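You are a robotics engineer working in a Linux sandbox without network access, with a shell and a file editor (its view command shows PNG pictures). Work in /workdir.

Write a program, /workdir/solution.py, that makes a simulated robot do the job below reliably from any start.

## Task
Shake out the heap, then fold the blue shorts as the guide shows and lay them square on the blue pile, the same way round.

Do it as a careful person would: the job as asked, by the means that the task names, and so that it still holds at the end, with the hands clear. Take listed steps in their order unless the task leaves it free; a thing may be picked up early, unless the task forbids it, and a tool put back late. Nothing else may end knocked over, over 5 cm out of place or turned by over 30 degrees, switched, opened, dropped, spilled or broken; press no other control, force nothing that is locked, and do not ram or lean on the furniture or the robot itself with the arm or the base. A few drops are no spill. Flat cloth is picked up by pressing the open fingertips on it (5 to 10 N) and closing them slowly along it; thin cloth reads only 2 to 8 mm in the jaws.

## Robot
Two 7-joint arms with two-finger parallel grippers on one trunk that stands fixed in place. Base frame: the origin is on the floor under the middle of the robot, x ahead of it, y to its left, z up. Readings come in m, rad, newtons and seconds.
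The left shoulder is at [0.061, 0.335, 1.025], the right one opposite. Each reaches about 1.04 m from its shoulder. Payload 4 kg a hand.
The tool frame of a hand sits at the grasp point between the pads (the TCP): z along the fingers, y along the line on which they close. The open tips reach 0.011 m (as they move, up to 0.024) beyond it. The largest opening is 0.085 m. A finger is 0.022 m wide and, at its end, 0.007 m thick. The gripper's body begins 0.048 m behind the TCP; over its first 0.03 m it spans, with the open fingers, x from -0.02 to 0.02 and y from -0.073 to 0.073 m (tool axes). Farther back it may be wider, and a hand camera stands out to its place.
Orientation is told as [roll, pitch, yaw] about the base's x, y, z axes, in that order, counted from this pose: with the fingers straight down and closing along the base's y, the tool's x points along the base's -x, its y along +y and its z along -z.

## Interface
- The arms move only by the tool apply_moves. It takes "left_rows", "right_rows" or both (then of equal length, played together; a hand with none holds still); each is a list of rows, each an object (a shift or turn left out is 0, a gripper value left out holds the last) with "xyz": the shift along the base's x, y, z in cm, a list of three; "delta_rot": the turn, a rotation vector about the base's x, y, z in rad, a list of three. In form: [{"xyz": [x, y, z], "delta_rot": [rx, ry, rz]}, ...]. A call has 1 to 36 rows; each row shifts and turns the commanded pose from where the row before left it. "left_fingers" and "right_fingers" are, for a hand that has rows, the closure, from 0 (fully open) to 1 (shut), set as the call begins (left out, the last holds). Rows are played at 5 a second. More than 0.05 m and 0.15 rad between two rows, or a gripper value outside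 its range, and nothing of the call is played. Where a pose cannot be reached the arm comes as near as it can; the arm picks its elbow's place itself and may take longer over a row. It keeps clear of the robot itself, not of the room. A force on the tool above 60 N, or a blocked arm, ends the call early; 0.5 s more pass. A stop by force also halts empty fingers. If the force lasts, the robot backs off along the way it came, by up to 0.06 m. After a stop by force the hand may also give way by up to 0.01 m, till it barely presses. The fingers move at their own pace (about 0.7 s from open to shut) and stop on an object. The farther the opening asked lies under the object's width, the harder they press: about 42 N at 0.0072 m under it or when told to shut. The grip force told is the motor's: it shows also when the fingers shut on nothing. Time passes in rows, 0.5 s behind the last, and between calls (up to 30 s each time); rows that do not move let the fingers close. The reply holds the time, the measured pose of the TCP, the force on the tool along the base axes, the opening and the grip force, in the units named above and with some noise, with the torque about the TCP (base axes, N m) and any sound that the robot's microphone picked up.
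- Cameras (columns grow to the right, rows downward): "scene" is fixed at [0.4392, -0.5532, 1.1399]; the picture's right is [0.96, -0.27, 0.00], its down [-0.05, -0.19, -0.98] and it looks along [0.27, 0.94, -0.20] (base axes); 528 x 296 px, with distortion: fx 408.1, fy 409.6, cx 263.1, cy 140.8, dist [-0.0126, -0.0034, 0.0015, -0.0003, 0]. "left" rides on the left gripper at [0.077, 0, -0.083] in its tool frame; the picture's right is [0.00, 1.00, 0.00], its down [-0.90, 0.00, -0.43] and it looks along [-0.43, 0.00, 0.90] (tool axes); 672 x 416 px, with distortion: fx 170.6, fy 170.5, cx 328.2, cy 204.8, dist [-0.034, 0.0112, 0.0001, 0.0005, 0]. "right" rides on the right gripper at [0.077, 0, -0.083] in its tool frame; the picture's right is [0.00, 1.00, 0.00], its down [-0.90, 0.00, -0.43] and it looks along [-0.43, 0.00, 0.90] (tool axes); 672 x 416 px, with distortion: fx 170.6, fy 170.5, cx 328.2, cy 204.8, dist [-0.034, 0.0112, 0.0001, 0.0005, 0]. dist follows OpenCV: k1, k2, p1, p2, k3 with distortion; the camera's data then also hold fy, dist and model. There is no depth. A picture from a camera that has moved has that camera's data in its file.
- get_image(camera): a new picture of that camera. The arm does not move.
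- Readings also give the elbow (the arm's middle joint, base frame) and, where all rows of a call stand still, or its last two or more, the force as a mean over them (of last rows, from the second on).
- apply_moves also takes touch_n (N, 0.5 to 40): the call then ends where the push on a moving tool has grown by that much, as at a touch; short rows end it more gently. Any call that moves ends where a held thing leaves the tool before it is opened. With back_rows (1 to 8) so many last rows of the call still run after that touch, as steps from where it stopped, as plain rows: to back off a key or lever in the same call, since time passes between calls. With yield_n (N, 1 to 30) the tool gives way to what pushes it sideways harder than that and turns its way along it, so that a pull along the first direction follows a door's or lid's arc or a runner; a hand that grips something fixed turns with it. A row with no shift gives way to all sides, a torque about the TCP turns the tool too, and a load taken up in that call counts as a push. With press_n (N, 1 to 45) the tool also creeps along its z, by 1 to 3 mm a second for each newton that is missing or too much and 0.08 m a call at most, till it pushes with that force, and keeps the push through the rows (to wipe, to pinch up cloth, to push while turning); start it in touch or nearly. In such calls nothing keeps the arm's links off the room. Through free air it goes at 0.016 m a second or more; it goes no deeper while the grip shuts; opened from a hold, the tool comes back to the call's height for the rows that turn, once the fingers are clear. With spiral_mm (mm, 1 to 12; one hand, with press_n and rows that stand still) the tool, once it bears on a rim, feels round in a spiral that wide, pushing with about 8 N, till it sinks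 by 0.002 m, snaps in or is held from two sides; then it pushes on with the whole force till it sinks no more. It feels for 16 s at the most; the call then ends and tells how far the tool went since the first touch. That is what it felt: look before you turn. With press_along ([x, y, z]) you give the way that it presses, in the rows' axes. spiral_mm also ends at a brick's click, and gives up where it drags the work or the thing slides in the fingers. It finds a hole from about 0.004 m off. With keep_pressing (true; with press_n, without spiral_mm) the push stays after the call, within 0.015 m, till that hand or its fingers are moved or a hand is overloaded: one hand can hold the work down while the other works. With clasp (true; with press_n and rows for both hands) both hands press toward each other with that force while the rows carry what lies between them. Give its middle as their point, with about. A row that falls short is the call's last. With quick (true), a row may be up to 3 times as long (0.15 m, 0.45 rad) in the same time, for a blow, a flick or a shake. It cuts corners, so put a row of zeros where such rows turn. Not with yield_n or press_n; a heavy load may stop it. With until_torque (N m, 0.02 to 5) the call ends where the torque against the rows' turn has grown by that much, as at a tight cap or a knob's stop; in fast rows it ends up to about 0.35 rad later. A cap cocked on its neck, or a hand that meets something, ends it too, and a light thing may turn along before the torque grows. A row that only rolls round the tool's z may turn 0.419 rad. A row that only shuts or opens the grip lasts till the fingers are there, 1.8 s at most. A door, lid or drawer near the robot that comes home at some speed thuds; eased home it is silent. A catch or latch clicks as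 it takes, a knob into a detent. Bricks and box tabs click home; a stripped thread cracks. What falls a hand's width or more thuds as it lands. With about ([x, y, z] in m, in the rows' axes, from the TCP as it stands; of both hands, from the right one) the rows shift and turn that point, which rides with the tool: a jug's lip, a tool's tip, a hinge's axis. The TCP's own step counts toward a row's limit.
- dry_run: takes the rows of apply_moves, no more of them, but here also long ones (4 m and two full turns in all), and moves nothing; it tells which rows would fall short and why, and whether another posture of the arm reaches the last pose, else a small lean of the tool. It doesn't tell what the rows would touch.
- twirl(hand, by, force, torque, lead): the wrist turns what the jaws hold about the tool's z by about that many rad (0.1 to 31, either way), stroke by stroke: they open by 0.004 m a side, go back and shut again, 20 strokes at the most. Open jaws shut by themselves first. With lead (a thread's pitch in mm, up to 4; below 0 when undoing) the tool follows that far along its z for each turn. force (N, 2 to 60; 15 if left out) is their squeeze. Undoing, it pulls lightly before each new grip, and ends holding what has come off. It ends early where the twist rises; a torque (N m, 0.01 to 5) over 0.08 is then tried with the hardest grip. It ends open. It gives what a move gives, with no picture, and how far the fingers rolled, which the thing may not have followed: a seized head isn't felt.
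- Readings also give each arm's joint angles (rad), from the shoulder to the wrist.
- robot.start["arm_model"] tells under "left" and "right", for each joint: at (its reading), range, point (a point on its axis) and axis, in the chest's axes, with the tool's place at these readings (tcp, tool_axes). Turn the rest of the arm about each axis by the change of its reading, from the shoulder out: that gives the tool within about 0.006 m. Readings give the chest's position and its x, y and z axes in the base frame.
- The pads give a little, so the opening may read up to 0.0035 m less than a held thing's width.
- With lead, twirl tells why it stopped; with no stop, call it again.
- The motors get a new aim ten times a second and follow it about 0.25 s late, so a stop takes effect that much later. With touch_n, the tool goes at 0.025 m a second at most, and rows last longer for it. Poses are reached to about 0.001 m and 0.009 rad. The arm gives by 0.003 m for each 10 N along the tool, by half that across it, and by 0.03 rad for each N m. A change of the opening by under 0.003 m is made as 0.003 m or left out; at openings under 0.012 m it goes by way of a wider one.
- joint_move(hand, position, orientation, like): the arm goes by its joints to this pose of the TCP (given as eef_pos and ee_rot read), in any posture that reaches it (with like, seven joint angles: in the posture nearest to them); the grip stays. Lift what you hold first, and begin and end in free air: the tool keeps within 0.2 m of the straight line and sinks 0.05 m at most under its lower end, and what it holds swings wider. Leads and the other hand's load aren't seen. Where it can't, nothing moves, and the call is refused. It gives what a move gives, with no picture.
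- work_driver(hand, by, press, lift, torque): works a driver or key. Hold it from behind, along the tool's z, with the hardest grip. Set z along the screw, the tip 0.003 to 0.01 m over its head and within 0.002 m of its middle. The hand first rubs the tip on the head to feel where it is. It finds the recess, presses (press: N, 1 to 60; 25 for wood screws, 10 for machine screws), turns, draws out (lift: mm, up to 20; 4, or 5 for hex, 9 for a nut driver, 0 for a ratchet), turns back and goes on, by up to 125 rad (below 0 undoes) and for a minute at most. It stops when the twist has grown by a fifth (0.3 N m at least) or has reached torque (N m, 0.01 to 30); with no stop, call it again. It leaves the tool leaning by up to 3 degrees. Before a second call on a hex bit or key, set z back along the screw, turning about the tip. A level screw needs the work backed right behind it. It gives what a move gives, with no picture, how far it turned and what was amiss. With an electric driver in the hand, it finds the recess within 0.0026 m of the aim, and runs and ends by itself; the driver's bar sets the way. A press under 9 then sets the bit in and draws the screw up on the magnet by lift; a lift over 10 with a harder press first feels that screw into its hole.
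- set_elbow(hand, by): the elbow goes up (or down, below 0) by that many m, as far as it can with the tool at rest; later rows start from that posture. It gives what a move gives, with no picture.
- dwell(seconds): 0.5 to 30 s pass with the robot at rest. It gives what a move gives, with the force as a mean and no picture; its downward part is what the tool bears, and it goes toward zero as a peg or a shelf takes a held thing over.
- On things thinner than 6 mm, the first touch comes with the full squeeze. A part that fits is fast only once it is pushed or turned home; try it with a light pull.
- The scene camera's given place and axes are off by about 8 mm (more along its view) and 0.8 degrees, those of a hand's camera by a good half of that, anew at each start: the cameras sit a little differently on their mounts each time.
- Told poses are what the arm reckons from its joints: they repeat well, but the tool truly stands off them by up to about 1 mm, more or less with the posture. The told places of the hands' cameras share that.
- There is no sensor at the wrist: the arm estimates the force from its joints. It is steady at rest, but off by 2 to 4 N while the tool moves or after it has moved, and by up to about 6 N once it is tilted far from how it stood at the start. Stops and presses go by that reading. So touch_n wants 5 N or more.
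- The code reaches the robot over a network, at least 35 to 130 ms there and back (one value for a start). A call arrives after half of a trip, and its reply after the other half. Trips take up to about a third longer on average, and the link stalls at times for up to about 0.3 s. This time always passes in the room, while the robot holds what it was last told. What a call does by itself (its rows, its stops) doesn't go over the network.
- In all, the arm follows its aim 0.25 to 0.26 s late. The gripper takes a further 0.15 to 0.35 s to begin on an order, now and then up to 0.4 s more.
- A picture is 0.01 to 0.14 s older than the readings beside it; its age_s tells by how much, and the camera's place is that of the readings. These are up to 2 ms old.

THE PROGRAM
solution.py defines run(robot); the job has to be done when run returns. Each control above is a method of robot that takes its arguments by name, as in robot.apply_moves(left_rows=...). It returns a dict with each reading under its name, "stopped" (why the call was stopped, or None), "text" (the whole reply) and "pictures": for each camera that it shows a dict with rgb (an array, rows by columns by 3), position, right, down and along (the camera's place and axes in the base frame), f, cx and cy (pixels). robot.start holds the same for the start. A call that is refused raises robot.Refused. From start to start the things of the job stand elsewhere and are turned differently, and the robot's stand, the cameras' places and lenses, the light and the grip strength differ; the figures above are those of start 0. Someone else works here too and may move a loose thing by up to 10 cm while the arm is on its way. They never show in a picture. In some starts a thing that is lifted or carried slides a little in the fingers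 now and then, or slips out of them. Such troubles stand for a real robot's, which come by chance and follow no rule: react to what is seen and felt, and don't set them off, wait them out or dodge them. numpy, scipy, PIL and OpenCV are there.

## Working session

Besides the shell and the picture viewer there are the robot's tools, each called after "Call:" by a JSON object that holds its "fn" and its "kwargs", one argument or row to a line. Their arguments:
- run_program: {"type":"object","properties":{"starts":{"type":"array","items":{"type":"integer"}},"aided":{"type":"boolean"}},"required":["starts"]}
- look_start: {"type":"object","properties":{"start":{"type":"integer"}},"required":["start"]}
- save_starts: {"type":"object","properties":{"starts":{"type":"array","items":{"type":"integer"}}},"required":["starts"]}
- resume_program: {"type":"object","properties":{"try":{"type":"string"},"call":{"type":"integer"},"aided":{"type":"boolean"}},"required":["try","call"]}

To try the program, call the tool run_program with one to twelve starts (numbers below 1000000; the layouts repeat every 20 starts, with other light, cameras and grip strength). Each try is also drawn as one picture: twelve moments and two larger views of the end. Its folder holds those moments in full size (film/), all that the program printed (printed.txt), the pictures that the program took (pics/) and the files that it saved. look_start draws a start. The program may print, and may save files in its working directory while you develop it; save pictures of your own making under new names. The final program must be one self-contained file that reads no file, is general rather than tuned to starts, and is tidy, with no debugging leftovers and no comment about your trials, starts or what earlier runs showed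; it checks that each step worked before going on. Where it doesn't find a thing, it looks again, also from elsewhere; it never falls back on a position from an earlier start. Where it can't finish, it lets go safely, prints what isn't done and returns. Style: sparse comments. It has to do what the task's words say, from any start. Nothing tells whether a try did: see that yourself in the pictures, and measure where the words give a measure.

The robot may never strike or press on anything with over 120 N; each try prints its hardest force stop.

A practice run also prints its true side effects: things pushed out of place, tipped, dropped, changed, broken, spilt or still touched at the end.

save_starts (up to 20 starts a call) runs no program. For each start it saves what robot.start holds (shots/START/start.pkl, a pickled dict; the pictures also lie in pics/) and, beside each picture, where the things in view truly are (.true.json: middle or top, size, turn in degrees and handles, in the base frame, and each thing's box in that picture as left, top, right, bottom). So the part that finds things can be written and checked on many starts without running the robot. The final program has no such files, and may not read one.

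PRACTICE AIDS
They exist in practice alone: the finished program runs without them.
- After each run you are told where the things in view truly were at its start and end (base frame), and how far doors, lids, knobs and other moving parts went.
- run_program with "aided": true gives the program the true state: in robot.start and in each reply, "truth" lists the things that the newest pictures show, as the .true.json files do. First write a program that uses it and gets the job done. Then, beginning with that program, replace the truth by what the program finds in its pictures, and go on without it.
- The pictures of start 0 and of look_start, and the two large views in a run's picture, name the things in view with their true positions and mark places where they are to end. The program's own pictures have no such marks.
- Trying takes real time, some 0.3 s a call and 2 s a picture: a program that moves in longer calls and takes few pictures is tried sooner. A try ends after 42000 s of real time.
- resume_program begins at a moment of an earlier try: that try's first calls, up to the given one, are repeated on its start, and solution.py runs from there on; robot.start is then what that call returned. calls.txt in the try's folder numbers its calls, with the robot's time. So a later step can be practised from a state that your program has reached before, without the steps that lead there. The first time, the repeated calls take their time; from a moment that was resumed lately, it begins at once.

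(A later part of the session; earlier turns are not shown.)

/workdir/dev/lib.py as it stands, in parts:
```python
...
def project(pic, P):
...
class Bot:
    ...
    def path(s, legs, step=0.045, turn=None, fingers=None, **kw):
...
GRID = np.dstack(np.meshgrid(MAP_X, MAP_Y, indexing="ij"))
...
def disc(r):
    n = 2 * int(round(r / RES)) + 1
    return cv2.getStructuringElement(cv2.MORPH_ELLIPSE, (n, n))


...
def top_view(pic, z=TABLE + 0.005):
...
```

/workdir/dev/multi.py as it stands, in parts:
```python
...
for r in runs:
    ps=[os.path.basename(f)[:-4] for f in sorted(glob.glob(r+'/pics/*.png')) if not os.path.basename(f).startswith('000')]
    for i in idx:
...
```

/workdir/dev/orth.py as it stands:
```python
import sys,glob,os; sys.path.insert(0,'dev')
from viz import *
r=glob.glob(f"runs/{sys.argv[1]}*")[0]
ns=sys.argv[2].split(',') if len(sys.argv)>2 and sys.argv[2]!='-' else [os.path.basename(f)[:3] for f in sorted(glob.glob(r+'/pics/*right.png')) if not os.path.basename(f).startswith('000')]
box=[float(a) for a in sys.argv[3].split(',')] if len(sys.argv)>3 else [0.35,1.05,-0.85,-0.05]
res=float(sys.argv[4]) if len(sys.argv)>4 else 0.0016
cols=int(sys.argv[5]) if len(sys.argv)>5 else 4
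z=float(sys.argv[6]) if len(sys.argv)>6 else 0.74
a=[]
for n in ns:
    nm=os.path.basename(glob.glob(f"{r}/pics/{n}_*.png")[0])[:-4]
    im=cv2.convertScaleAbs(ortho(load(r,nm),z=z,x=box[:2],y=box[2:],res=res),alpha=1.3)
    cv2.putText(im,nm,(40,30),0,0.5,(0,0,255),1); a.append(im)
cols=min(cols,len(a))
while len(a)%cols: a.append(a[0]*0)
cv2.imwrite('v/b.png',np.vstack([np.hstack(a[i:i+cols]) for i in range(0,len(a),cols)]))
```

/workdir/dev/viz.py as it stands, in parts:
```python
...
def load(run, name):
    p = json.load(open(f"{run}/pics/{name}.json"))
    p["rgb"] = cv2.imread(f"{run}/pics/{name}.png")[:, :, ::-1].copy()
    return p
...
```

View /workdir/v/a.png

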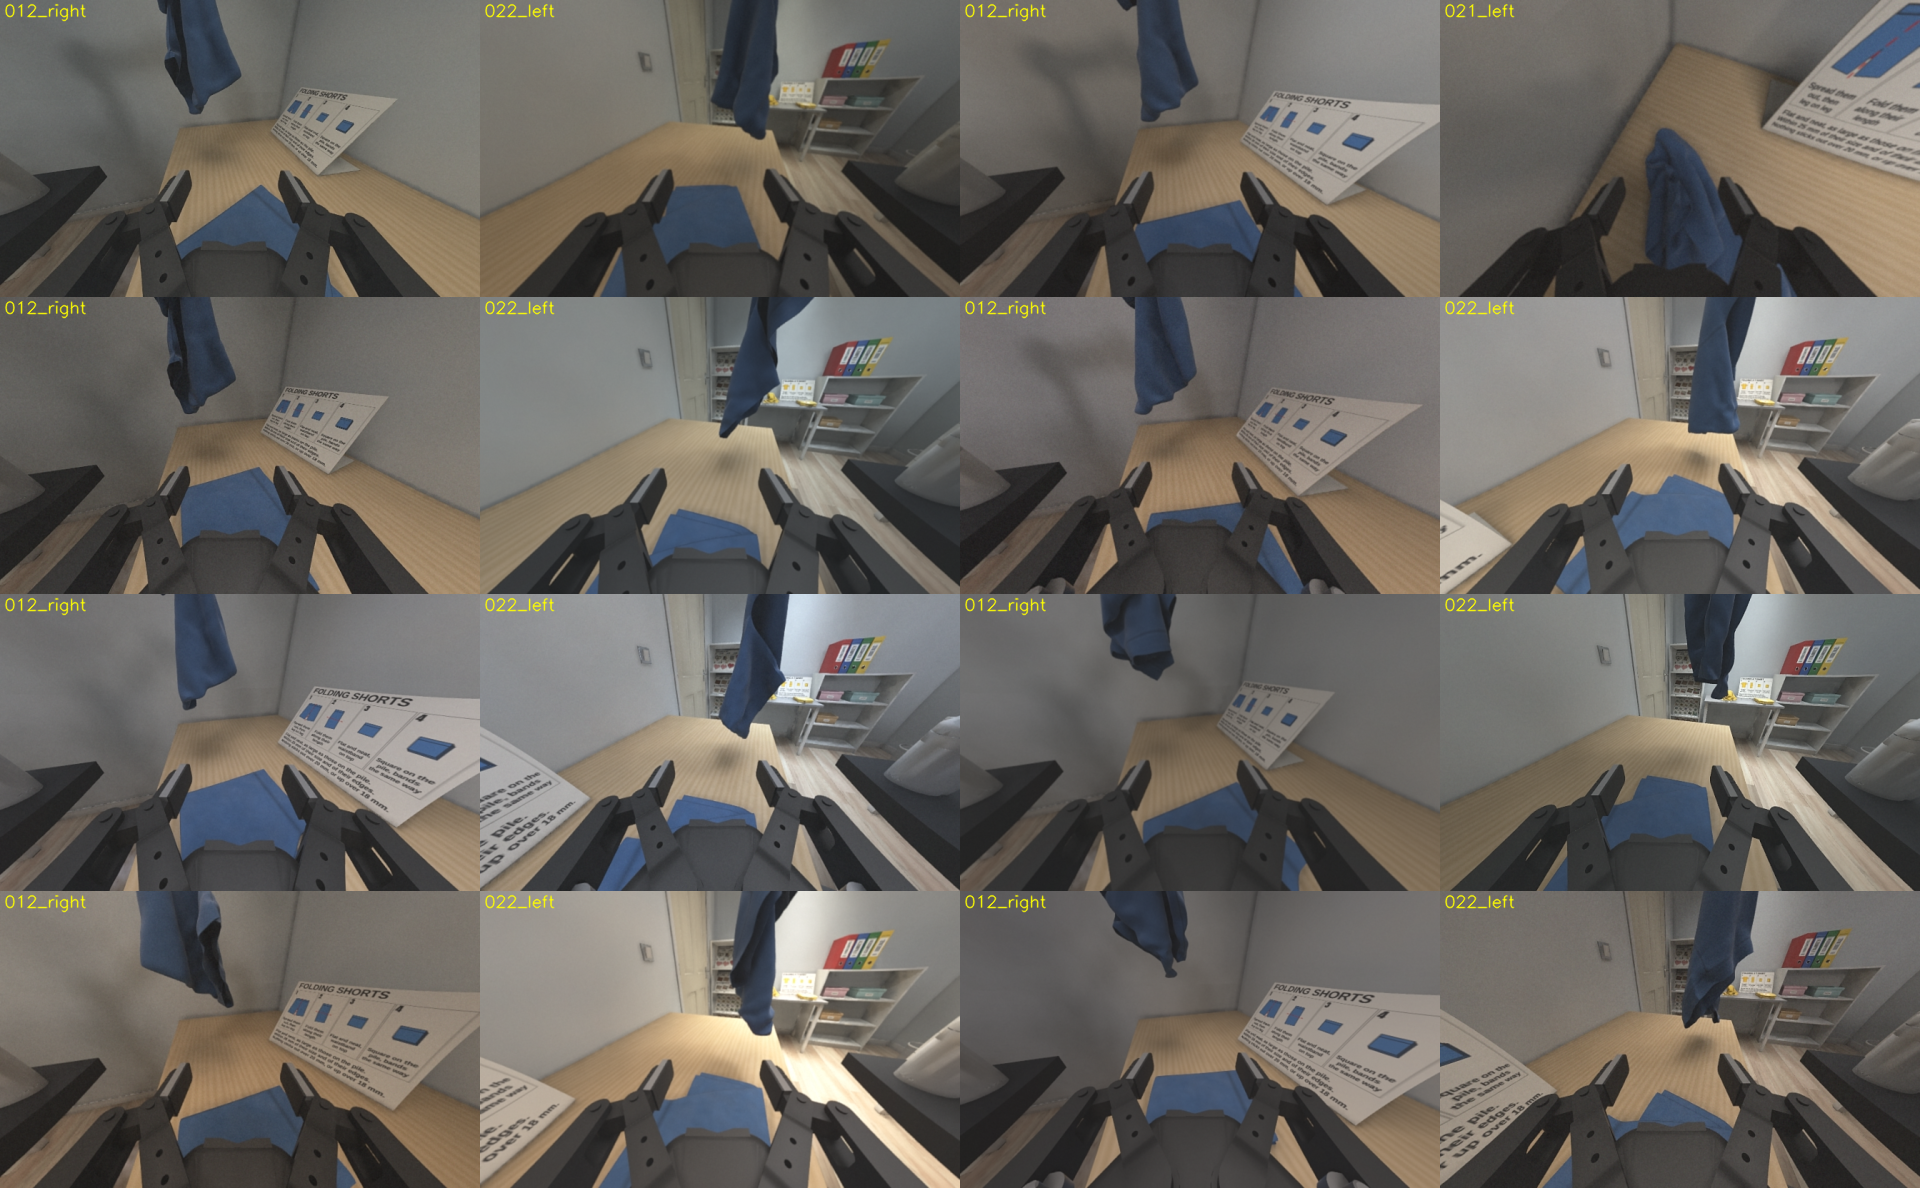

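```bash
cd /workdir && python3 dev/orth.py 007 - 0.35,1.05,-0.85,-0.05 0.0013 3 && cat dev/e5.py && cut -c1-200 runs/007_start2/printed.txt | head -70
```

```text
def own(b):
    t = b.true()
    return [np.array(c) for c in t["own_corners"]], np.array(t["neck"])


def run(robot):
    b = Bot(robot)
    yl, yr = -0.14, -0.72
    def both(x, z, lo=0.9):
        return {"left": aim("left", [x, yl, z], lo), "right": aim("right", [x, yr, z], lo)}
    b.path([{"left": aim("left", [0.55, 0.05, 1.25], 1.2), "right": aim("right", [0.55, -0.55, 1.25], 1.2)}, both(0.5, 1.15)], step=0.07)
    b.path([both(0.5, 1.09), both(0.62, 0.96), both(0.75, 0.85), both(0.84, 0.78)], step=0.045)
    let_go(b, HANDS)
    survey(b)
    c, neck = own(b)
    wl, wr = sorted(c[2:], key=lambda p: -p[1])
    v = unit((wl - wr) * [1, 1, 0]); u = vec(v[1], -v[0], 0)
    pl, pr = wl - 0.018 * v + 0.022 * u, wr + 0.018 * v + 0.022 * u
    yaw = {"left": jaw_yaw("left", pl, u), "right": -np.pi / 2 + heading(u)}
    pinch(b, {"left": (pl, yaw["left"]), "right": (pr, yaw["right"])})
    yaw = {h: -np.pi / 2 for h in HANDS}
    def pair(x, y, z, half=0.178, lo=0.0):
        return {h: lean(h, [x, y + SIDE[h] * half, z], yaw[h], lo) for h in HANDS}
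    b.path([pair(0.55, -0.45, 0.85, 0.16), pair(0.6, -0.42, 1.1, lo=0.6), pair(0.62, -0.40, 1.38, lo=1.1)] + shake_legs(pair(0.62, -0.40, 1.38, lo=1.1)), step=0.08)
    b.tr("hang")
    b.look("scene")
    b.path([pair(0.83, -0.42, 1.27, lo=1.1), pair(0.83, -0.42, 1.21, lo=1.1), pair(0.70, -0.43, 1.05, lo=0.8), pair(0.57, -0.44, 0.90, lo=0.4), pair(0.50, -0.44, 0.80), pair(0.45, -0.44, 0.75)], step=0.045)
    b.tr("laid")
    let_go(b, HANDS)
    survey(b, tag="spread")
    c, neck = own(b)
    wl, wr = sorted(c[2:], key=lambda p: -p[1])
    v = unit((wl - wr) * [1, 1, 0]); u = vec(v[1], -v[0], 0)
    pl, pr = wl - 0.018 * v + 0.022 * u, wr + 0.018 * v + 0.022 * u
    y0 = -np.pi / 2 + heading(u)
    pinch(b, {"right": (pl, y0)})
    legs = []
    for a in np.linspace(0, np.pi, 7)[1:]:
        p = (pl + pr) / 2 + (pl - pr) / 2 * np.cos(a)
        p[2] = TABLE + 0.012 + 0.10 * np.sin(a)
        legs.append({"right": lean("right", p, y0)})
    b.path(legs)
    b.tr("stacked")
    let_go(b, ["right"])
    survey(b, tag="stack")
    mid = (wl + wr) / 2 + 0.022 * u - 0.02 * v
    pinch(b, {"left": (mid, jaw_yaw("left", mid, u)), "right": (pr, y0)}, z=TABLE + 0.006)
    half = np.linalg.norm((mid - pr)[:2]) / 2
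    def pair2(x, y, z, lo=0.0, dz=0.012):
        return {h: lean(h, [x, y + SIDE[h] * half, z + SIDE[h] * dz], yaw[h], lo) for h in HANDS}
    b.path([pair2(0.52, -0.45, 0.85), pair2(0.55, -0.36, 1.1, lo=0.5), pair2(0.55, -0.33, 1.36, lo=1.0)] + shake_legs(pair2(0.55, -0.33, 1.36, lo=1.0), 2, 0.08), step=0.07)
    b.tr("hang half")
    b.look("scene")
    b.path([pair2(0.42, -0.33, 1.28, lo=0.7), pair2(0.40, -0.33, 1.10, lo=0.3), pair2(0.55, -0.33, 0.95), pair2(0.70, -0.33, 0.83), pair2(0.82, -0.33, 0.755, dz=0)], step=0.045)
    b.tr("laid half")
    let_go(b, HANDS)
    survey(b, -0.38, tag="half")
survey t=70.2 real=271 stop: None
    left [0.55, 0.1191, 0.9994] F [1.6, -1.4, -1.6] w 0.0449 g 0.0 q [-0.38, 0.91, -1.6, 1.63, 1.18, 1.33, -0.88]
    right [0.4997, -0.4498, 1.1001] F [1.7, 0.3, -1.1] w 0.0852 g 0.0 q [-1.29, 0.74, -1.84, 1.61, -2.24, -1.42, 2.63]
    own [[0.729, -0.676, 0.746], [0.856, -0.15, 0.749], [0.522, -0.34, 0.743], [0.532, -0.607, 0.737]] neck [0.6, -0.466, 0.736] open 0.65 top 0.787
  hover t=73.3 real=280 stop: None
    left [0.5444, -0.3451, 0.764] F [0.7, 1.6, -1.4] w 0.0501 g 0.1 q [0.54, 1.6, -1.58, 0.67, 1.39, 0.99, 0.38]
    right [0.5534, -0.5888, 0.7615] F [-0.8, -1.0, 3.2] w 0.0504 g 0.8 q [-0.96, 1.14, -0.98, 1.41, -2.15, -1.11, 1.42]
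    own [[0.729, -0.676, 0.746], [0.856, -0.15, 0.749], [0.524, -0.337, 0.738], [0.533, -0.607, 0.736]] neck [0.6, -0.467, 0.736] open 0.65 top 0.787
  pressed t=74.2 real=292 stop: None
    left [0.5452, -0.3458, 0.7599] F [0.0, 0.9, 3.6] w 0.0501 g 0.4 q [0.54, 1.61, -1.58, 0.67, 1.39, 0.98, 0.38]
    right [0.5539, -0.5889, 0.7604] F [-1.4, -0.2, 6.6] w 0.0504 g 0.4 q [-0.96, 1.14, -0.98, 1.41, -2.15, -1.11, 1.42]
    own [[0.729, -0.676, 0.746], [0.856, -0.15, 0.749], [0.525, -0.338, 0.737], [0.533, -0.607, 0.736]] neck [0.6, -0.467, 0.736] open 0.65 top 0.787
  pinched t=79.8 real=412 stop: None
    left [0.5474, -0.3463, 0.7626] F [0.8, -1.8, 7.7] w 0.006 g 10.8 q [0.54, 1.6, -1.57, 0.67, 1.38, 0.97, 0.39]
    right [0.5549, -0.5873, 0.7639] F [-0.7, 0.7, 7.0] w 0.0036 g 30.5 q [-0.95, 1.14, -0.98, 1.41, -2.15, -1.12, 1.42]
    own [[0.715, -0.674, 0.747], [0.857, -0.15, 0.749], [0.548, -0.339, 0.736], [0.537, -0.606, 0.736]] neck [0.598, -0.47, 0.736] open 0.63 top 0.788
hang t=84.5 real=507 stop: None
    left [0.5974, -0.2216, 1.3759] F [-0.5, -21.6, -1.4] w 0.0048 g 30.8 q [0.38, 0.74, -1.47, 0.71, 1.35, 1.06, 0.36]
    right [0.6052, -0.5505, 1.3871] F [0.2, 20.3, 0.2] w 0.0032 g 31.1 q [-1.53, 0.35, -1.69, 1.25, -2.32, -0.91, 1.49]
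    own [[0.588, -0.605, 0.956], [0.659, -0.243, 0.936], [0.616, -0.22, 1.353], [0.591, -0.566, 1.341]] neck [0.627, -0.415, 1.337] open 0.12 top 1.39
laid t=89.7 real=620 stop: None
    left [0.4547, -0.2799, 0.7821] F [-1.1, -29.1, -1.3] w 0.0044 g 30.8 q [0.75, 1.4, -1.2, 0.62, 1.19, 1.41, 0.25]
    right [0.4511, -0.6189, 0.7691] F [-0.2, 32.3, 2.0] w 0.0029 g 31.2 q [-1.17, 1.03, -0.95, 1.68, -2.16, -1.0, 1.43]
    own [[0.797, -0.638, 0.744], [0.823, -0.22, 0.756], [0.455, -0.268, 0.747], [0.435, -0.618, 0.736]] neck [0.473, -0.466, 0.742] open 0.67 top 0.79
spread t=95.9 real=694 stop: None
    left [0.5504, 0.1193, 0.9993] F [-1.9, -0.3, 0.3] w 0.0445 g 0.0 q [-0.35, 0.68, -1.29, 1.63, 0.9, 1.07, -0.71]
    right [0.5002, -0.4509, 1.0998] F [-2.2, 1.8, 0.8] w 0.0852 g 0.0 q [-1.28, 0.77, -1.86, 1.61, -2.22, -1.45, 2.62]
    own [[0.797, -0.638, 0.744], [0.811, -0.214, 0.756], [0.417, -0.343, 0.688], [0.433, -0.651, 0.736]] neck [0.467, -0.497, 0.739] open 0.71 top 0.788
  hover t=99.4 real=715 stop: None
    left [0.5504, 0.1191, 0.9994] F [-0.8, -0.2, 0.4] w 0.0445 g 0.1 q [-0.35, 0.68, -1.29, 1.63, 0.9, 1.07, -0.71]
    right [0.4397, -0.3587, 0.7608] F [-1.4, 0.4, 1.1] w 0.0504 g 0.1 q [-0.52, 0.77, -0.63, 2.06, -2.3, -0.58, 0.9]
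    own [[0.797, -0.638, 0.744], [0.811, -0.214, 0.756], [0.419, -0.343, 0.687], [0.433, -0.651, 0.736]] neck [0.467, -0.497, 0.739] open 0.71 top 0.788
  pressed t=100.4 real=727 stop: None
    left [0.5504, 0.1192, 0.9995] F [-0.7, -0.2, 0.5] w 0.0445 g 0.1 q [-0.35, 0.68, -1.29, 1.63, 0.9, 1.07, -0.71]
    right [0.4399, -0.3588, 0.7584] F [-2.2, 0.5, 2.4] w 0.0504 g 0.2 q [-0.52, 0.77, -0.63, 2.07, -2.29, -0.57, 0.9]
    own [[0.797, -0.638, 0.744], [0.811, -0.214, 0.756], [0.423, -0.343, 0.685], [0.433, -0.651, 0.736]] neck [0.467, -0.496, 0.739] open 0.71 top 0.788
  pinched t=103.3 real=773 stop: None
    left [0.5502, 0.1192, 0.9996] F [-0.8, -0.2, 0.4] w 0.0445 g 0.1 q [-0.35, 0.68, -1.29, 1.63, 0.9, 1.07, -0.71]
    right [0.4361, -0.3589, 0.7617] F [-5.7, 1.4, 7.4] w 0.004 g 30.8 q [-0.52, 0.77, -0.64, 2.06, -2.31, -0.6, 0.92]
    own [[0.797, -0.638, 0.744], [0.788, -0.208, 0.757], [0.418, -0.338, 0.691], [0.433, -0.651, 0.736]] neck [0.466, -0.496, 0.743] open 0.7 top 0.788
stacked t=106.3 real=837 stop: None
    left [0.5502, 0.1195, 0.9996] F [-1.3, 0.3, 0.1] w 0.0445 g 0.1 q [-0.35, 0.68, -1.29, 1.63, 0.9, 1.07, -0.71]
    right [0.4601, -0.6313, 0.771] F [-1.8, 5.4, 12.5] w 0.0036 g 30.4 q [-1.09, 0.94, -0.75, 1.65, -2.35, -0.87, 1.63]
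    own [[0.797, -0.638, 0.744], [0.547, -0.275, 0.756], [0.438, -0.591, 0.749], [0.432, -0.657, 0.735]] neck [0.473, -0.567, 0.751] open 0.49 top 0.787
stack t=113.2 real=916 stop: None
    left [0.5496, 0.1213, 1.0007] F [-2.3, -0.1, -1.3] w 0.0445 g 0.0 q [-0.36, 0.68, -1.3, 1.63, 0.89, 1.07, -0.7]
    right [0.4998, -0.4503, 1.1] F [-0.7, 0.2, 0.8] w 0.0848 g 0.1 q [-1.36, 0.57, -1.65, 1.61, -2.47, -1.25, 2.82]
    own [[0.797, -0.638, 0.744], [0.547, -0.274, 0.755], [0.409, -0.601, 0.736], [0.433, -0.657, 0.735]] neck [0.471, -0.566, 0.751] open 0.5 top 0.794
  hover t=116.5 real=931 stop: None
    left [0.4481, -0.4991, 0.7631] F [-0.7, -0.4, -0.1] w 0.0504 g 0.1 q [0.74, 1.66, -1.42, 0.64, 1.27, 0.49, 0.29]
    right [0.4547, -0.6323, 0.7656] F [0.2, -1.1, 5.3] w 0.0501 g 1.1 q [-1.09, 0.94, -0.74, 1.66, -2.35, -0.86, 1.65]
    own [[0.797, -0.638, 0.744], [0.547, -0.274, 0.755], [0.41, -0.602, 0.727], [0.432, -0.657, 0.735]] neck [0.471, -0.566, 0.751] open 0.5 top 0.792
  pressed t=117.5 real=955 stop: None
    left [0.4476, -0.4996, 0.758] F [-1.2, 0.2, 0.4] w 0.0508 g 0.1 q [0.74, 1.67, -1.42, 0.64, 1.27, 0.48, 0.3]
    right [0.4549, -0.6324, 0.7654] F [0.1, 0.1, 6.3] w 0.0501 g 1.2 q [-1.09, 0.94, -0.74, 1.66, -2.35, -0.86, 1.64]
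    own [[0.797, -0.638, 0.744], [0.547, -0.274, 0.755], [0.409, -0.602, 0.727], [0.432, -0.657, 0.735]] neck [0.471, -0.566, 0.751] open 0.5 top 0.792
  pinched t=120.5 real=1031 stop: None
    left [0.4503, -0.4995, 0.7592] F [1.3, 0.7, 7.1] w 0.0023 g 31.2 q [0.74, 1.67, -1.42, 0.64, 1.26, 0.47, 0.3]
    right [0.4555, -0.6315, 0.7714] F [-1.0, 0.5, 7.9] w 0.0085 g 31.0 q [-1.09, 0.94, -0.74, 1.65, -2.35, -0.88, 1.64]
    own [[0.797, -0.638, 0.744], [0.527, -0.276, 0.756], [0.426, -0.598, 0.741], [0.432, -0.657, 0.735]] neck [0.47, -0.567, 0.754] open 0.49 top 0.797
hang half t=126.5 real=1180 stop: None
    left [0.5354, -0.2589, 1.3718] F [-1.6, -0.9, -2.4] w 0.0023 g 30.5 q [0.52, 0.6, -1.06, 0.73, 0.94, 0.97, 0.32]
    right [0.5317, -0.3862, 1.3557] F [0.1, -0.8, -0.6] w 0.0072 g 28.5 q [-2.14, 0.3, -2.38, 1.48, -2.61, -0.93, 1.31]
    own [[0.607, -0.399, 0.805], [0.54, -0.178, 1.125], [0.567, -0.365, 1.305], [0.462, -0.345, 1.149]] neck [0.559, -0.336, 1.303] open 0.17 top 1.378
laid half t=134.4 real=1350 stop: None
    left [0.8065, -0.2601, 0.7675] F [-0.6, -0.2, 1.0] w 0.0023 g 30.8 q [0.6, 1.44, -0.21, 0.67, 1.36, 0.08, -0.26]
    right [0.8175, -0.3882, 0.7783] F [-2.9, 0.4, 6.8] w 0.0075 g 28.5 q [-0.22, 1.34, -0.76, 0.51, -2.36, -1.26, 1.44]
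    own [[0.411, -0.38, 0.609], [0.663, -0.188, 0.747], [0.79, -0.363, 0.74], [0.638, -0.389, 0.789]] neck [0.786, -0.34, 0.74] open 0.46 top 0.803
half t=141.0 real=1413 stop: None
    left [0.5492, 0.1199, 1.0003] F [0.7, -1.5, -0.8] w 0.0449 g 0.0 q [0.0, 0.4, -0.56, 1.65, 0.32, 0.81, -0.26]
```

View /workdir/v/b.png

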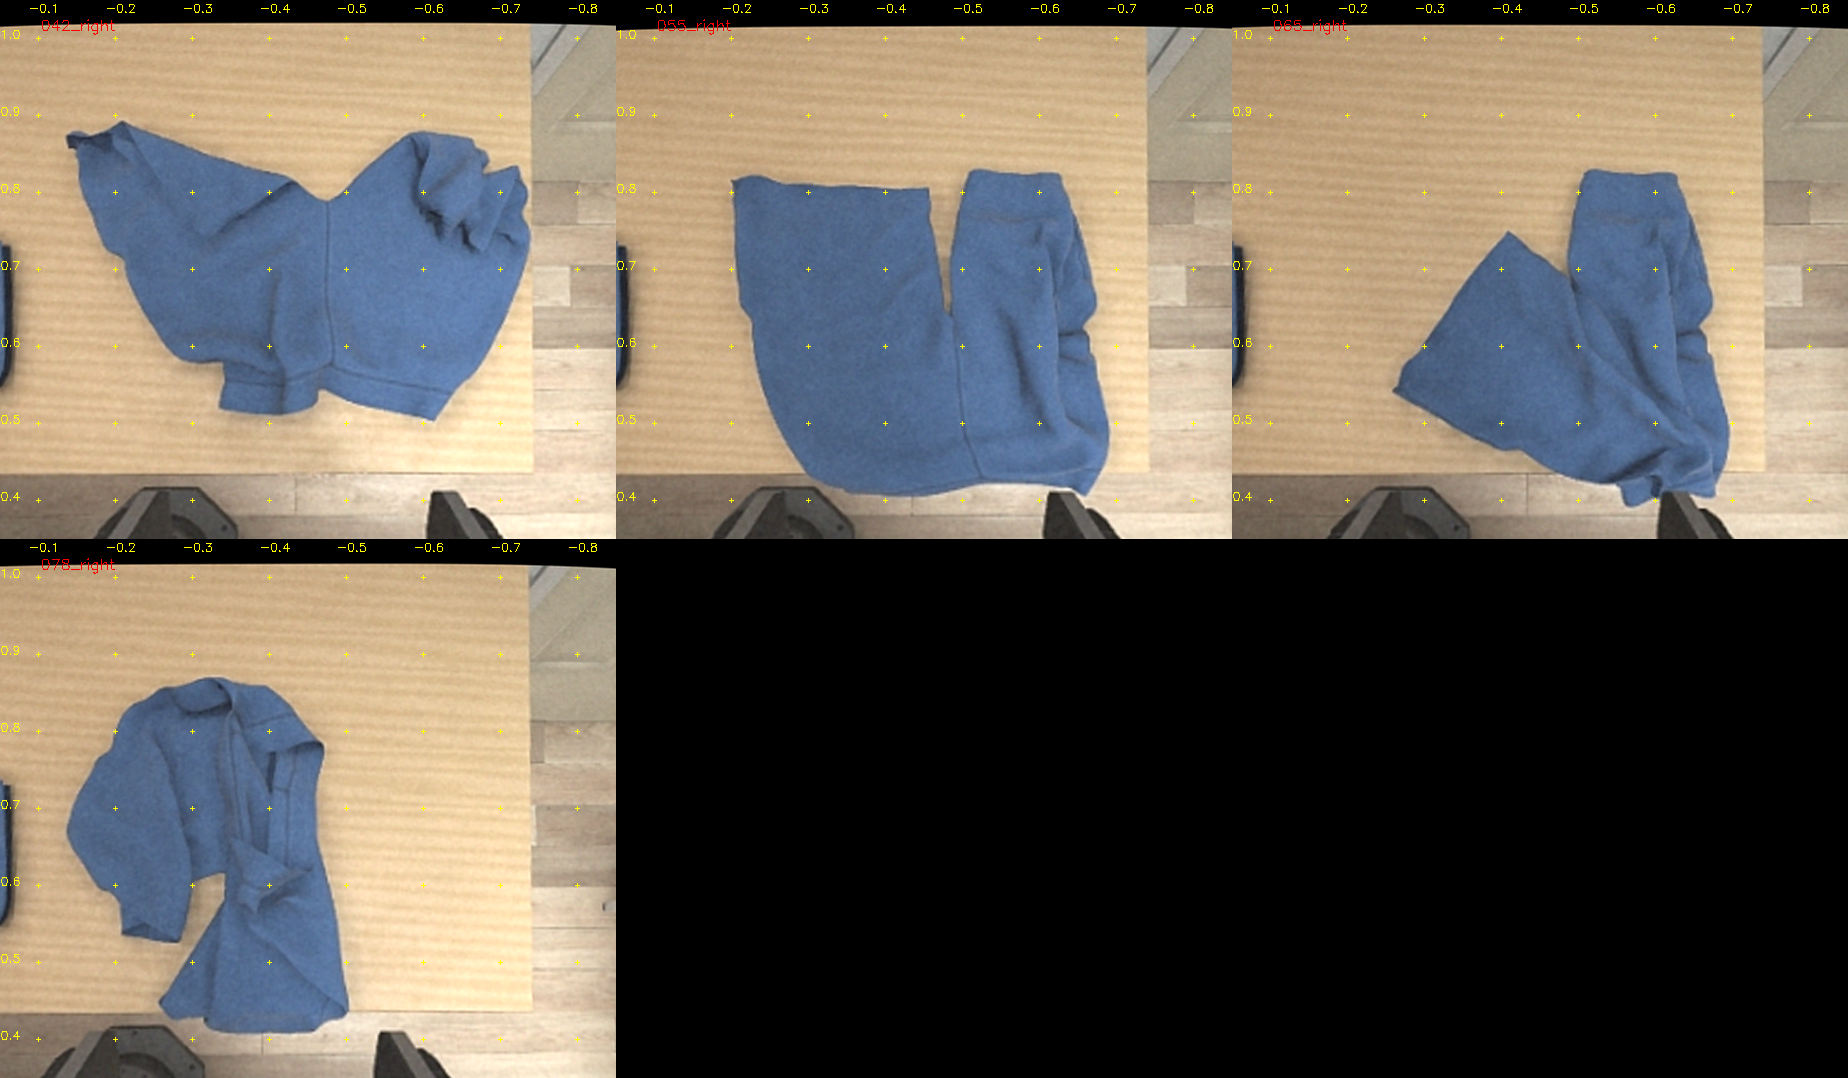

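```bash
cd /workdir && for s in 0 2 3 4 5 6 8 9 13 14 19; do echo == $s; grep -A4 -E "^trailed" runs/008_start$s/printed.txt | grep -E "own|tip" | cut -c1-170; done; cat runs/008_start5/calls.txt | cut -c1-160; cat dev/kin.py
```

```text
== 0
    own [[0.565, 0.441, 0.736], [0.722, 0.506, 0.777], [0.76, 0.679, 0.805], [0.584, 0.453, 0.753]] neck [0.678, 0.617, 0.737] open 0.25 top 0.848
    tip [0.608 0.33 ] [0.49 0.87]
    own [[0.788, -0.62, 0.901], [0.564, -0.319, 0.736], [0.706, -0.42, 0.737], [0.774, -0.669, 0.779]] neck [0.766, -0.536, 0.736] open 0.27 top 1.042
    tip [ 0.556 -0.304] [ 0.86 -0.5 ]
== 2
    own [[0.573, 0.449, 0.736], [0.66, 0.583, 0.773], [0.773, 0.678, 0.801], [0.601, 0.446, 0.749]] neck [0.69, 0.614, 0.737] open 0.25 top 0.848
    tip [0.602 0.344] [0.49 0.87]
    own [[0.73, -0.598, 0.925], [0.691, -0.296, 0.754], [0.65, -0.498, 0.737], [0.713, -0.593, 0.807]] neck [0.691, -0.546, 0.783] open 0.21 top 1.072
    tip [ 0.712 -0.292] [ 0.24 -0.97]
== 3
    own [[0.524, 0.409, 0.736], [0.758, 0.624, 0.891], [0.807, 0.68, 0.932], [0.723, 0.551, 0.737]] neck [0.852, 0.667, 0.752] open 0.28 top 0.983
    tip [0.52  0.392] [0.83 0.55]
    own [[0.782, -0.592, 1.023], [0.619, -0.308, 0.736], [0.682, -0.278, 0.736], [0.697, -0.599, 0.742]] neck [0.724, -0.421, 0.736] open 0.26 top 1.054
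    tip [ 0.58  -0.252] [ 0.53 -0.85]
== 4
    own [[0.744, 0.506, 0.744], [0.789, 0.568, 0.736], [0.565, 0.329, 0.749], [0.52, 0.434, 0.738]] neck [0.548, 0.359, 0.756] open 0.26 top 0.907
    tip [0.574 0.33 ] [0.5  0.87]
    own [[0.601, -0.299, 0.737], [0.558, -0.489, 0.737], [0.767, -0.586, 0.959], [0.726, -0.476, 0.819]] neck [0.788, -0.591, 0.955] open 0.28 top 0.97
    tip [ 0.552 -0.32 ] [ 0.72 -0.69]
== 5
    own [[0.545, 0.427, 0.736], [0.766, 0.593, 0.898], [0.779, 0.685, 0.935], [0.692, 0.581, 0.736]] neck [0.803, 0.702, 0.752] open 0.26 top 0.983
    tip [0.554 0.378] [0.68 0.73]
    own [[0.787, -0.582, 1.024], [0.615, -0.288, 0.737], [0.641, -0.481, 0.742], [0.729, -0.605, 0.737]] neck [0.665, -0.482, 0.748] open 0.29 top 1.079
    tip [ 0.622 -0.278] [ 0.7  -0.71]
== 6
    own [[0.675, 0.49, 0.822], [0.623, 0.478, 0.736], [0.615, 0.395, 0.736], [0.539, 0.403, 0.761]] neck [0.617, 0.378, 0.743] open 0.19 top 0.835
    tip [0.546 0.42 ] [0.8 0.6]
    own [[0.694, -0.299, 0.741], [0.583, -0.385, 0.736], [0.756, -0.567, 0.85], [0.759, -0.58, 0.919]] neck [0.769, -0.593, 0.845] open 0.3 top 0.935
    tip [ 0.548 -0.36 ] [ 0.78 -0.62]
== 8
    own [[0.631, 0.507, 0.803], [0.596, 0.491, 0.736], [0.616, 0.403, 0.737], [0.558, 0.398, 0.751]] neck [0.664, 0.359, 0.752] open 0.22 top 0.825
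    tip [0.592 0.382] [0.48 0.88]
    own [[0.602, -0.292, 0.747], [0.573, -0.386, 0.736], [0.758, -0.561, 0.862], [0.771, -0.574, 0.881]] neck [0.764, -0.592, 0.823] open 0.27 top 0.916
    tip [ 0.594 -0.292] [ 0.82 -0.57]
== 9
    own [[0.809, 0.654, 0.799], [0.665, 0.385, 0.736], [0.588, 0.425, 0.738], [0.805, 0.589, 0.753]] neck [0.68, 0.523, 0.736] open 0.35 top 0.901
    tip [0.57  0.336] [0.13 0.99]
    own [[0.548, -0.335, 0.749], [0.791, -0.506, 0.861], [0.754, -0.62, 0.875], [0.774, -0.44, 0.737]] neck [0.819, -0.484, 0.781] open 0.22 top 1.063
    tip [ 0.554 -0.342] [ 0.77 -0.63]
== 13
    own [[0.782, 0.658, 0.89], [0.658, 0.408, 0.736], [0.581, 0.48, 0.736], [0.814, 0.632, 0.823]] neck [0.711, 0.568, 0.745] open 0.24 top 0.991
    tip [0.648 0.342] [0.25 0.97]
    own [[0.622, -0.41, 0.736], [0.627, -0.533, 0.736], [0.692, -0.596, 0.784], [0.588, -0.316, 0.743]] neck [0.643, -0.455, 0.764] open 0.26 top 0.901
    tip [ 0.666 -0.236] [ 0.33 -0.94]
== 14
    own [[0.515, 0.411, 0.737], [0.735, 0.659, 0.739], [0.586, 0.3, 0.74], [0.47, 0.433, 0.738]] neck [0.524, 0.34, 0.762] open 0.29 top 0.937
    tip [0.43 0.44] [0.99 0.15]
    own [[0.516, -0.274, 0.736], [0.677, -0.312, 0.736], [0.47, -0.256, 0.748], [0.504, -0.245, 0.746]] neck [0.433, -0.375, 0.755] open 0.19 top 0.83
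    tip [ 0.504 -0.234] [ 0.58 -0.81]
== 19
    own [[0.627, 0.392, 0.736], [0.688, 0.387, 0.741], [0.779, 0.611, 0.752], [0.714, 0.526, 0.785]] neck [0.828, 0.595, 0.815] open 0.3 top 0.882
    tip [0.622 0.372] [0.51 0.86]
    own [[0.778, -0.589, 0.952], [0.572, -0.361, 0.736], [0.683, -0.248, 0.74], [0.569, -0.454, 0.8]] neck [0.604, -0.334, 0.756] open 0.24 top 0.993
    tip [ 0.694 -0.256] [-0.03 -1.  ]
1 3.4 s apply_moves
2 3.4 s get_image
3 3.7 s get_image
4 5.7 s apply_moves
5 8.8 s apply_moves
6 9.8 s apply_moves
7 15.3 s apply_moves
8 21.9 s apply_moves
9 21.9 s get_image
10 28.0 s apply_moves
11 28.0 s get_image
12 29.7 s apply_moves
13 30.6 s apply_moves
14 33.2 s apply_moves
15 41.0 s apply_moves
16 41.1 s get_image
17 47.1 s apply_moves
18 47.2 s get_image
19 48.9 s apply_moves
20 49.8 s apply_moves
21 52.2 s apply_moves
22 58.6 s apply_moves
23 62.2 s apply_moves
24 64.3 s apply_moves
25 65.8 s apply_moves
26 68.6 s apply_moves
27 68.7 s get_image
import numpy as np, pickle
from scipy.spatial.transform import Rotation as Rot
from scipy.optimize import least_squares
class Arm:
    def __init__(s, start, h):
        m = start["arm_model"][h]
        s.at = np.array(m["at"]); s.rng = np.array(m["range"])
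        C = np.array(start["chest axes"]).T; c = np.array(start["chest position"])
        s.pt = np.array(m["point"]) @ C.T + c
        s.ax = np.array(m["axis"]) @ C.T; s.ax /= np.linalg.norm(s.ax, axis=1)[:, None]
        s.tcp = C @ np.array(m["tcp"]) + c
        s.R = C @ np.array(m["tool_axes"]).T
    def fk(s, q, full=False):
        R = np.eye(3); t = np.zeros(3); pts = []; axs = []
        E = Rot.from_rotvec(s.ax * (np.asarray(q) - s.at)[:, None]).as_matrix()
        for i in range(7):
            pts.append(R @ s.pt[i] + t); axs.append(R @ s.ax[i])
            t = t + R @ (s.pt[i] - E[i] @ s.pt[i]); R = R @ E[i]
        if full: return R @ s.tcp + t, R @ s.R, np.array(pts), np.array(axs)
        return R @ s.tcp + t, R @ s.R
```

```bash
cd /workdir && cat > dev/t_band.py <<'EOF'
import sys,glob,os; sys.path.insert(0,'dev')
import numpy as np, cv2
from viz import load
from lib import *
def L(run,nm):
    p=load(run,nm)
    for k in ("position","right","down","along"): p[k]=np.array(p[k])
    return p
items=[]
for r in sorted(glob.glob("runs/008_start*"),key=lambda r:int(r.split('start')[1])):
    if r.endswith('start1'): continue
    items.append((r,os.path.basename(sorted(glob.glob(r+'/pics/*.png'))[-1])[:-4]))
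items+= [("runs/007_start2",n) for n in ("042_right","055_right","078_right")]
out=[]
for r,n in items:
    p=L(r,n)
    m,seen=top_view(p)
    u,v=project(p,np.dstack([GRID,np.full(GRID.shape[:2],0.739)]))
    g=cv2.remap(np.log(p["rgb"].astype(np.float32).sum(2)+10),u.astype(np.float32),v.astype(np.float32),cv2.INTER_CUBIC)
    gs=cv2.GaussianBlur(g,(0,0),1.3)
    gxx=cv2.Sobel(gs,-1,2,0,ksize=3)/4; gyy=cv2.Sobel(gs,-1,0,2,ksize=3)/4; gxy=cv2.Sobel(gs,-1,1,1,ksize=3)/4
    lam=(gxx+gyy)/2+np.sqrt(((gxx-gyy)/2)**2+gxy**2)
    im=np.clip(lam*255/0.012,0,255).astype(np.uint8)*cv2.erode(m,disc(0.008))
    im=cv2.cvtColor(im,cv2.COLOR_GRAY2BGR); im[m==0]=(60,30,0)
    im=im[20:330,20:400][::-1,::-1]
    im=cv2.resize(im,None,fx=1.25,fy=1.25)
    cv2.putText(im,r[5:]+n[:3],(4,16),0,0.5,(0,255,255),1); out.append(im)
while len(out)%4: out.append(out[0]*0)
cv2.imwrite('v/b.png',np.vstack([np.hstack(out[i:i+4]) for i in range(0,len(out),4)]))
EOF
python3 dev/t_band.py; python3 -c "
import pickle
s=pickle.load(open('shots/0/start.pkl','rb'))
print(s['arm_model']['left']['range'], s['arm_model']['right']['range']); print(s.keys())"
```

```text
[[-3.05433, 3.05433], [-2.19911, 2.19911], [-3.05433, 3.05433], [0.03491, 2.53073], [-3.05433, 3.05433], [-2.04204, 2.04204], [-3.05433, 3.05433]] [[-3.05433, 3.05433], [-2.19911, 2.19911], [-3.05433, 3.05433], [0.03491, 2.53073], [-3.05433, 3.05433], [-2.04204, 2.04204], [-3.05433, 3.05433]]
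dict_keys(['stopped', 'text', 'clock', 'left_eef_pos', 'left_ee_rot', 'left_force', 'left_torque', 'left_gripper_width', 'left_grip_force', 'left_joint angles', 'left_elbow', 'right_eef_pos', 'right_ee_rot', 'right_force', 'right_torque', 'right_gripper_width', 'right_grip_force', 'right_joint angles', 'right_elbow', 'chest position', 'chest axes', 'pictures', 'arm_model'])
```

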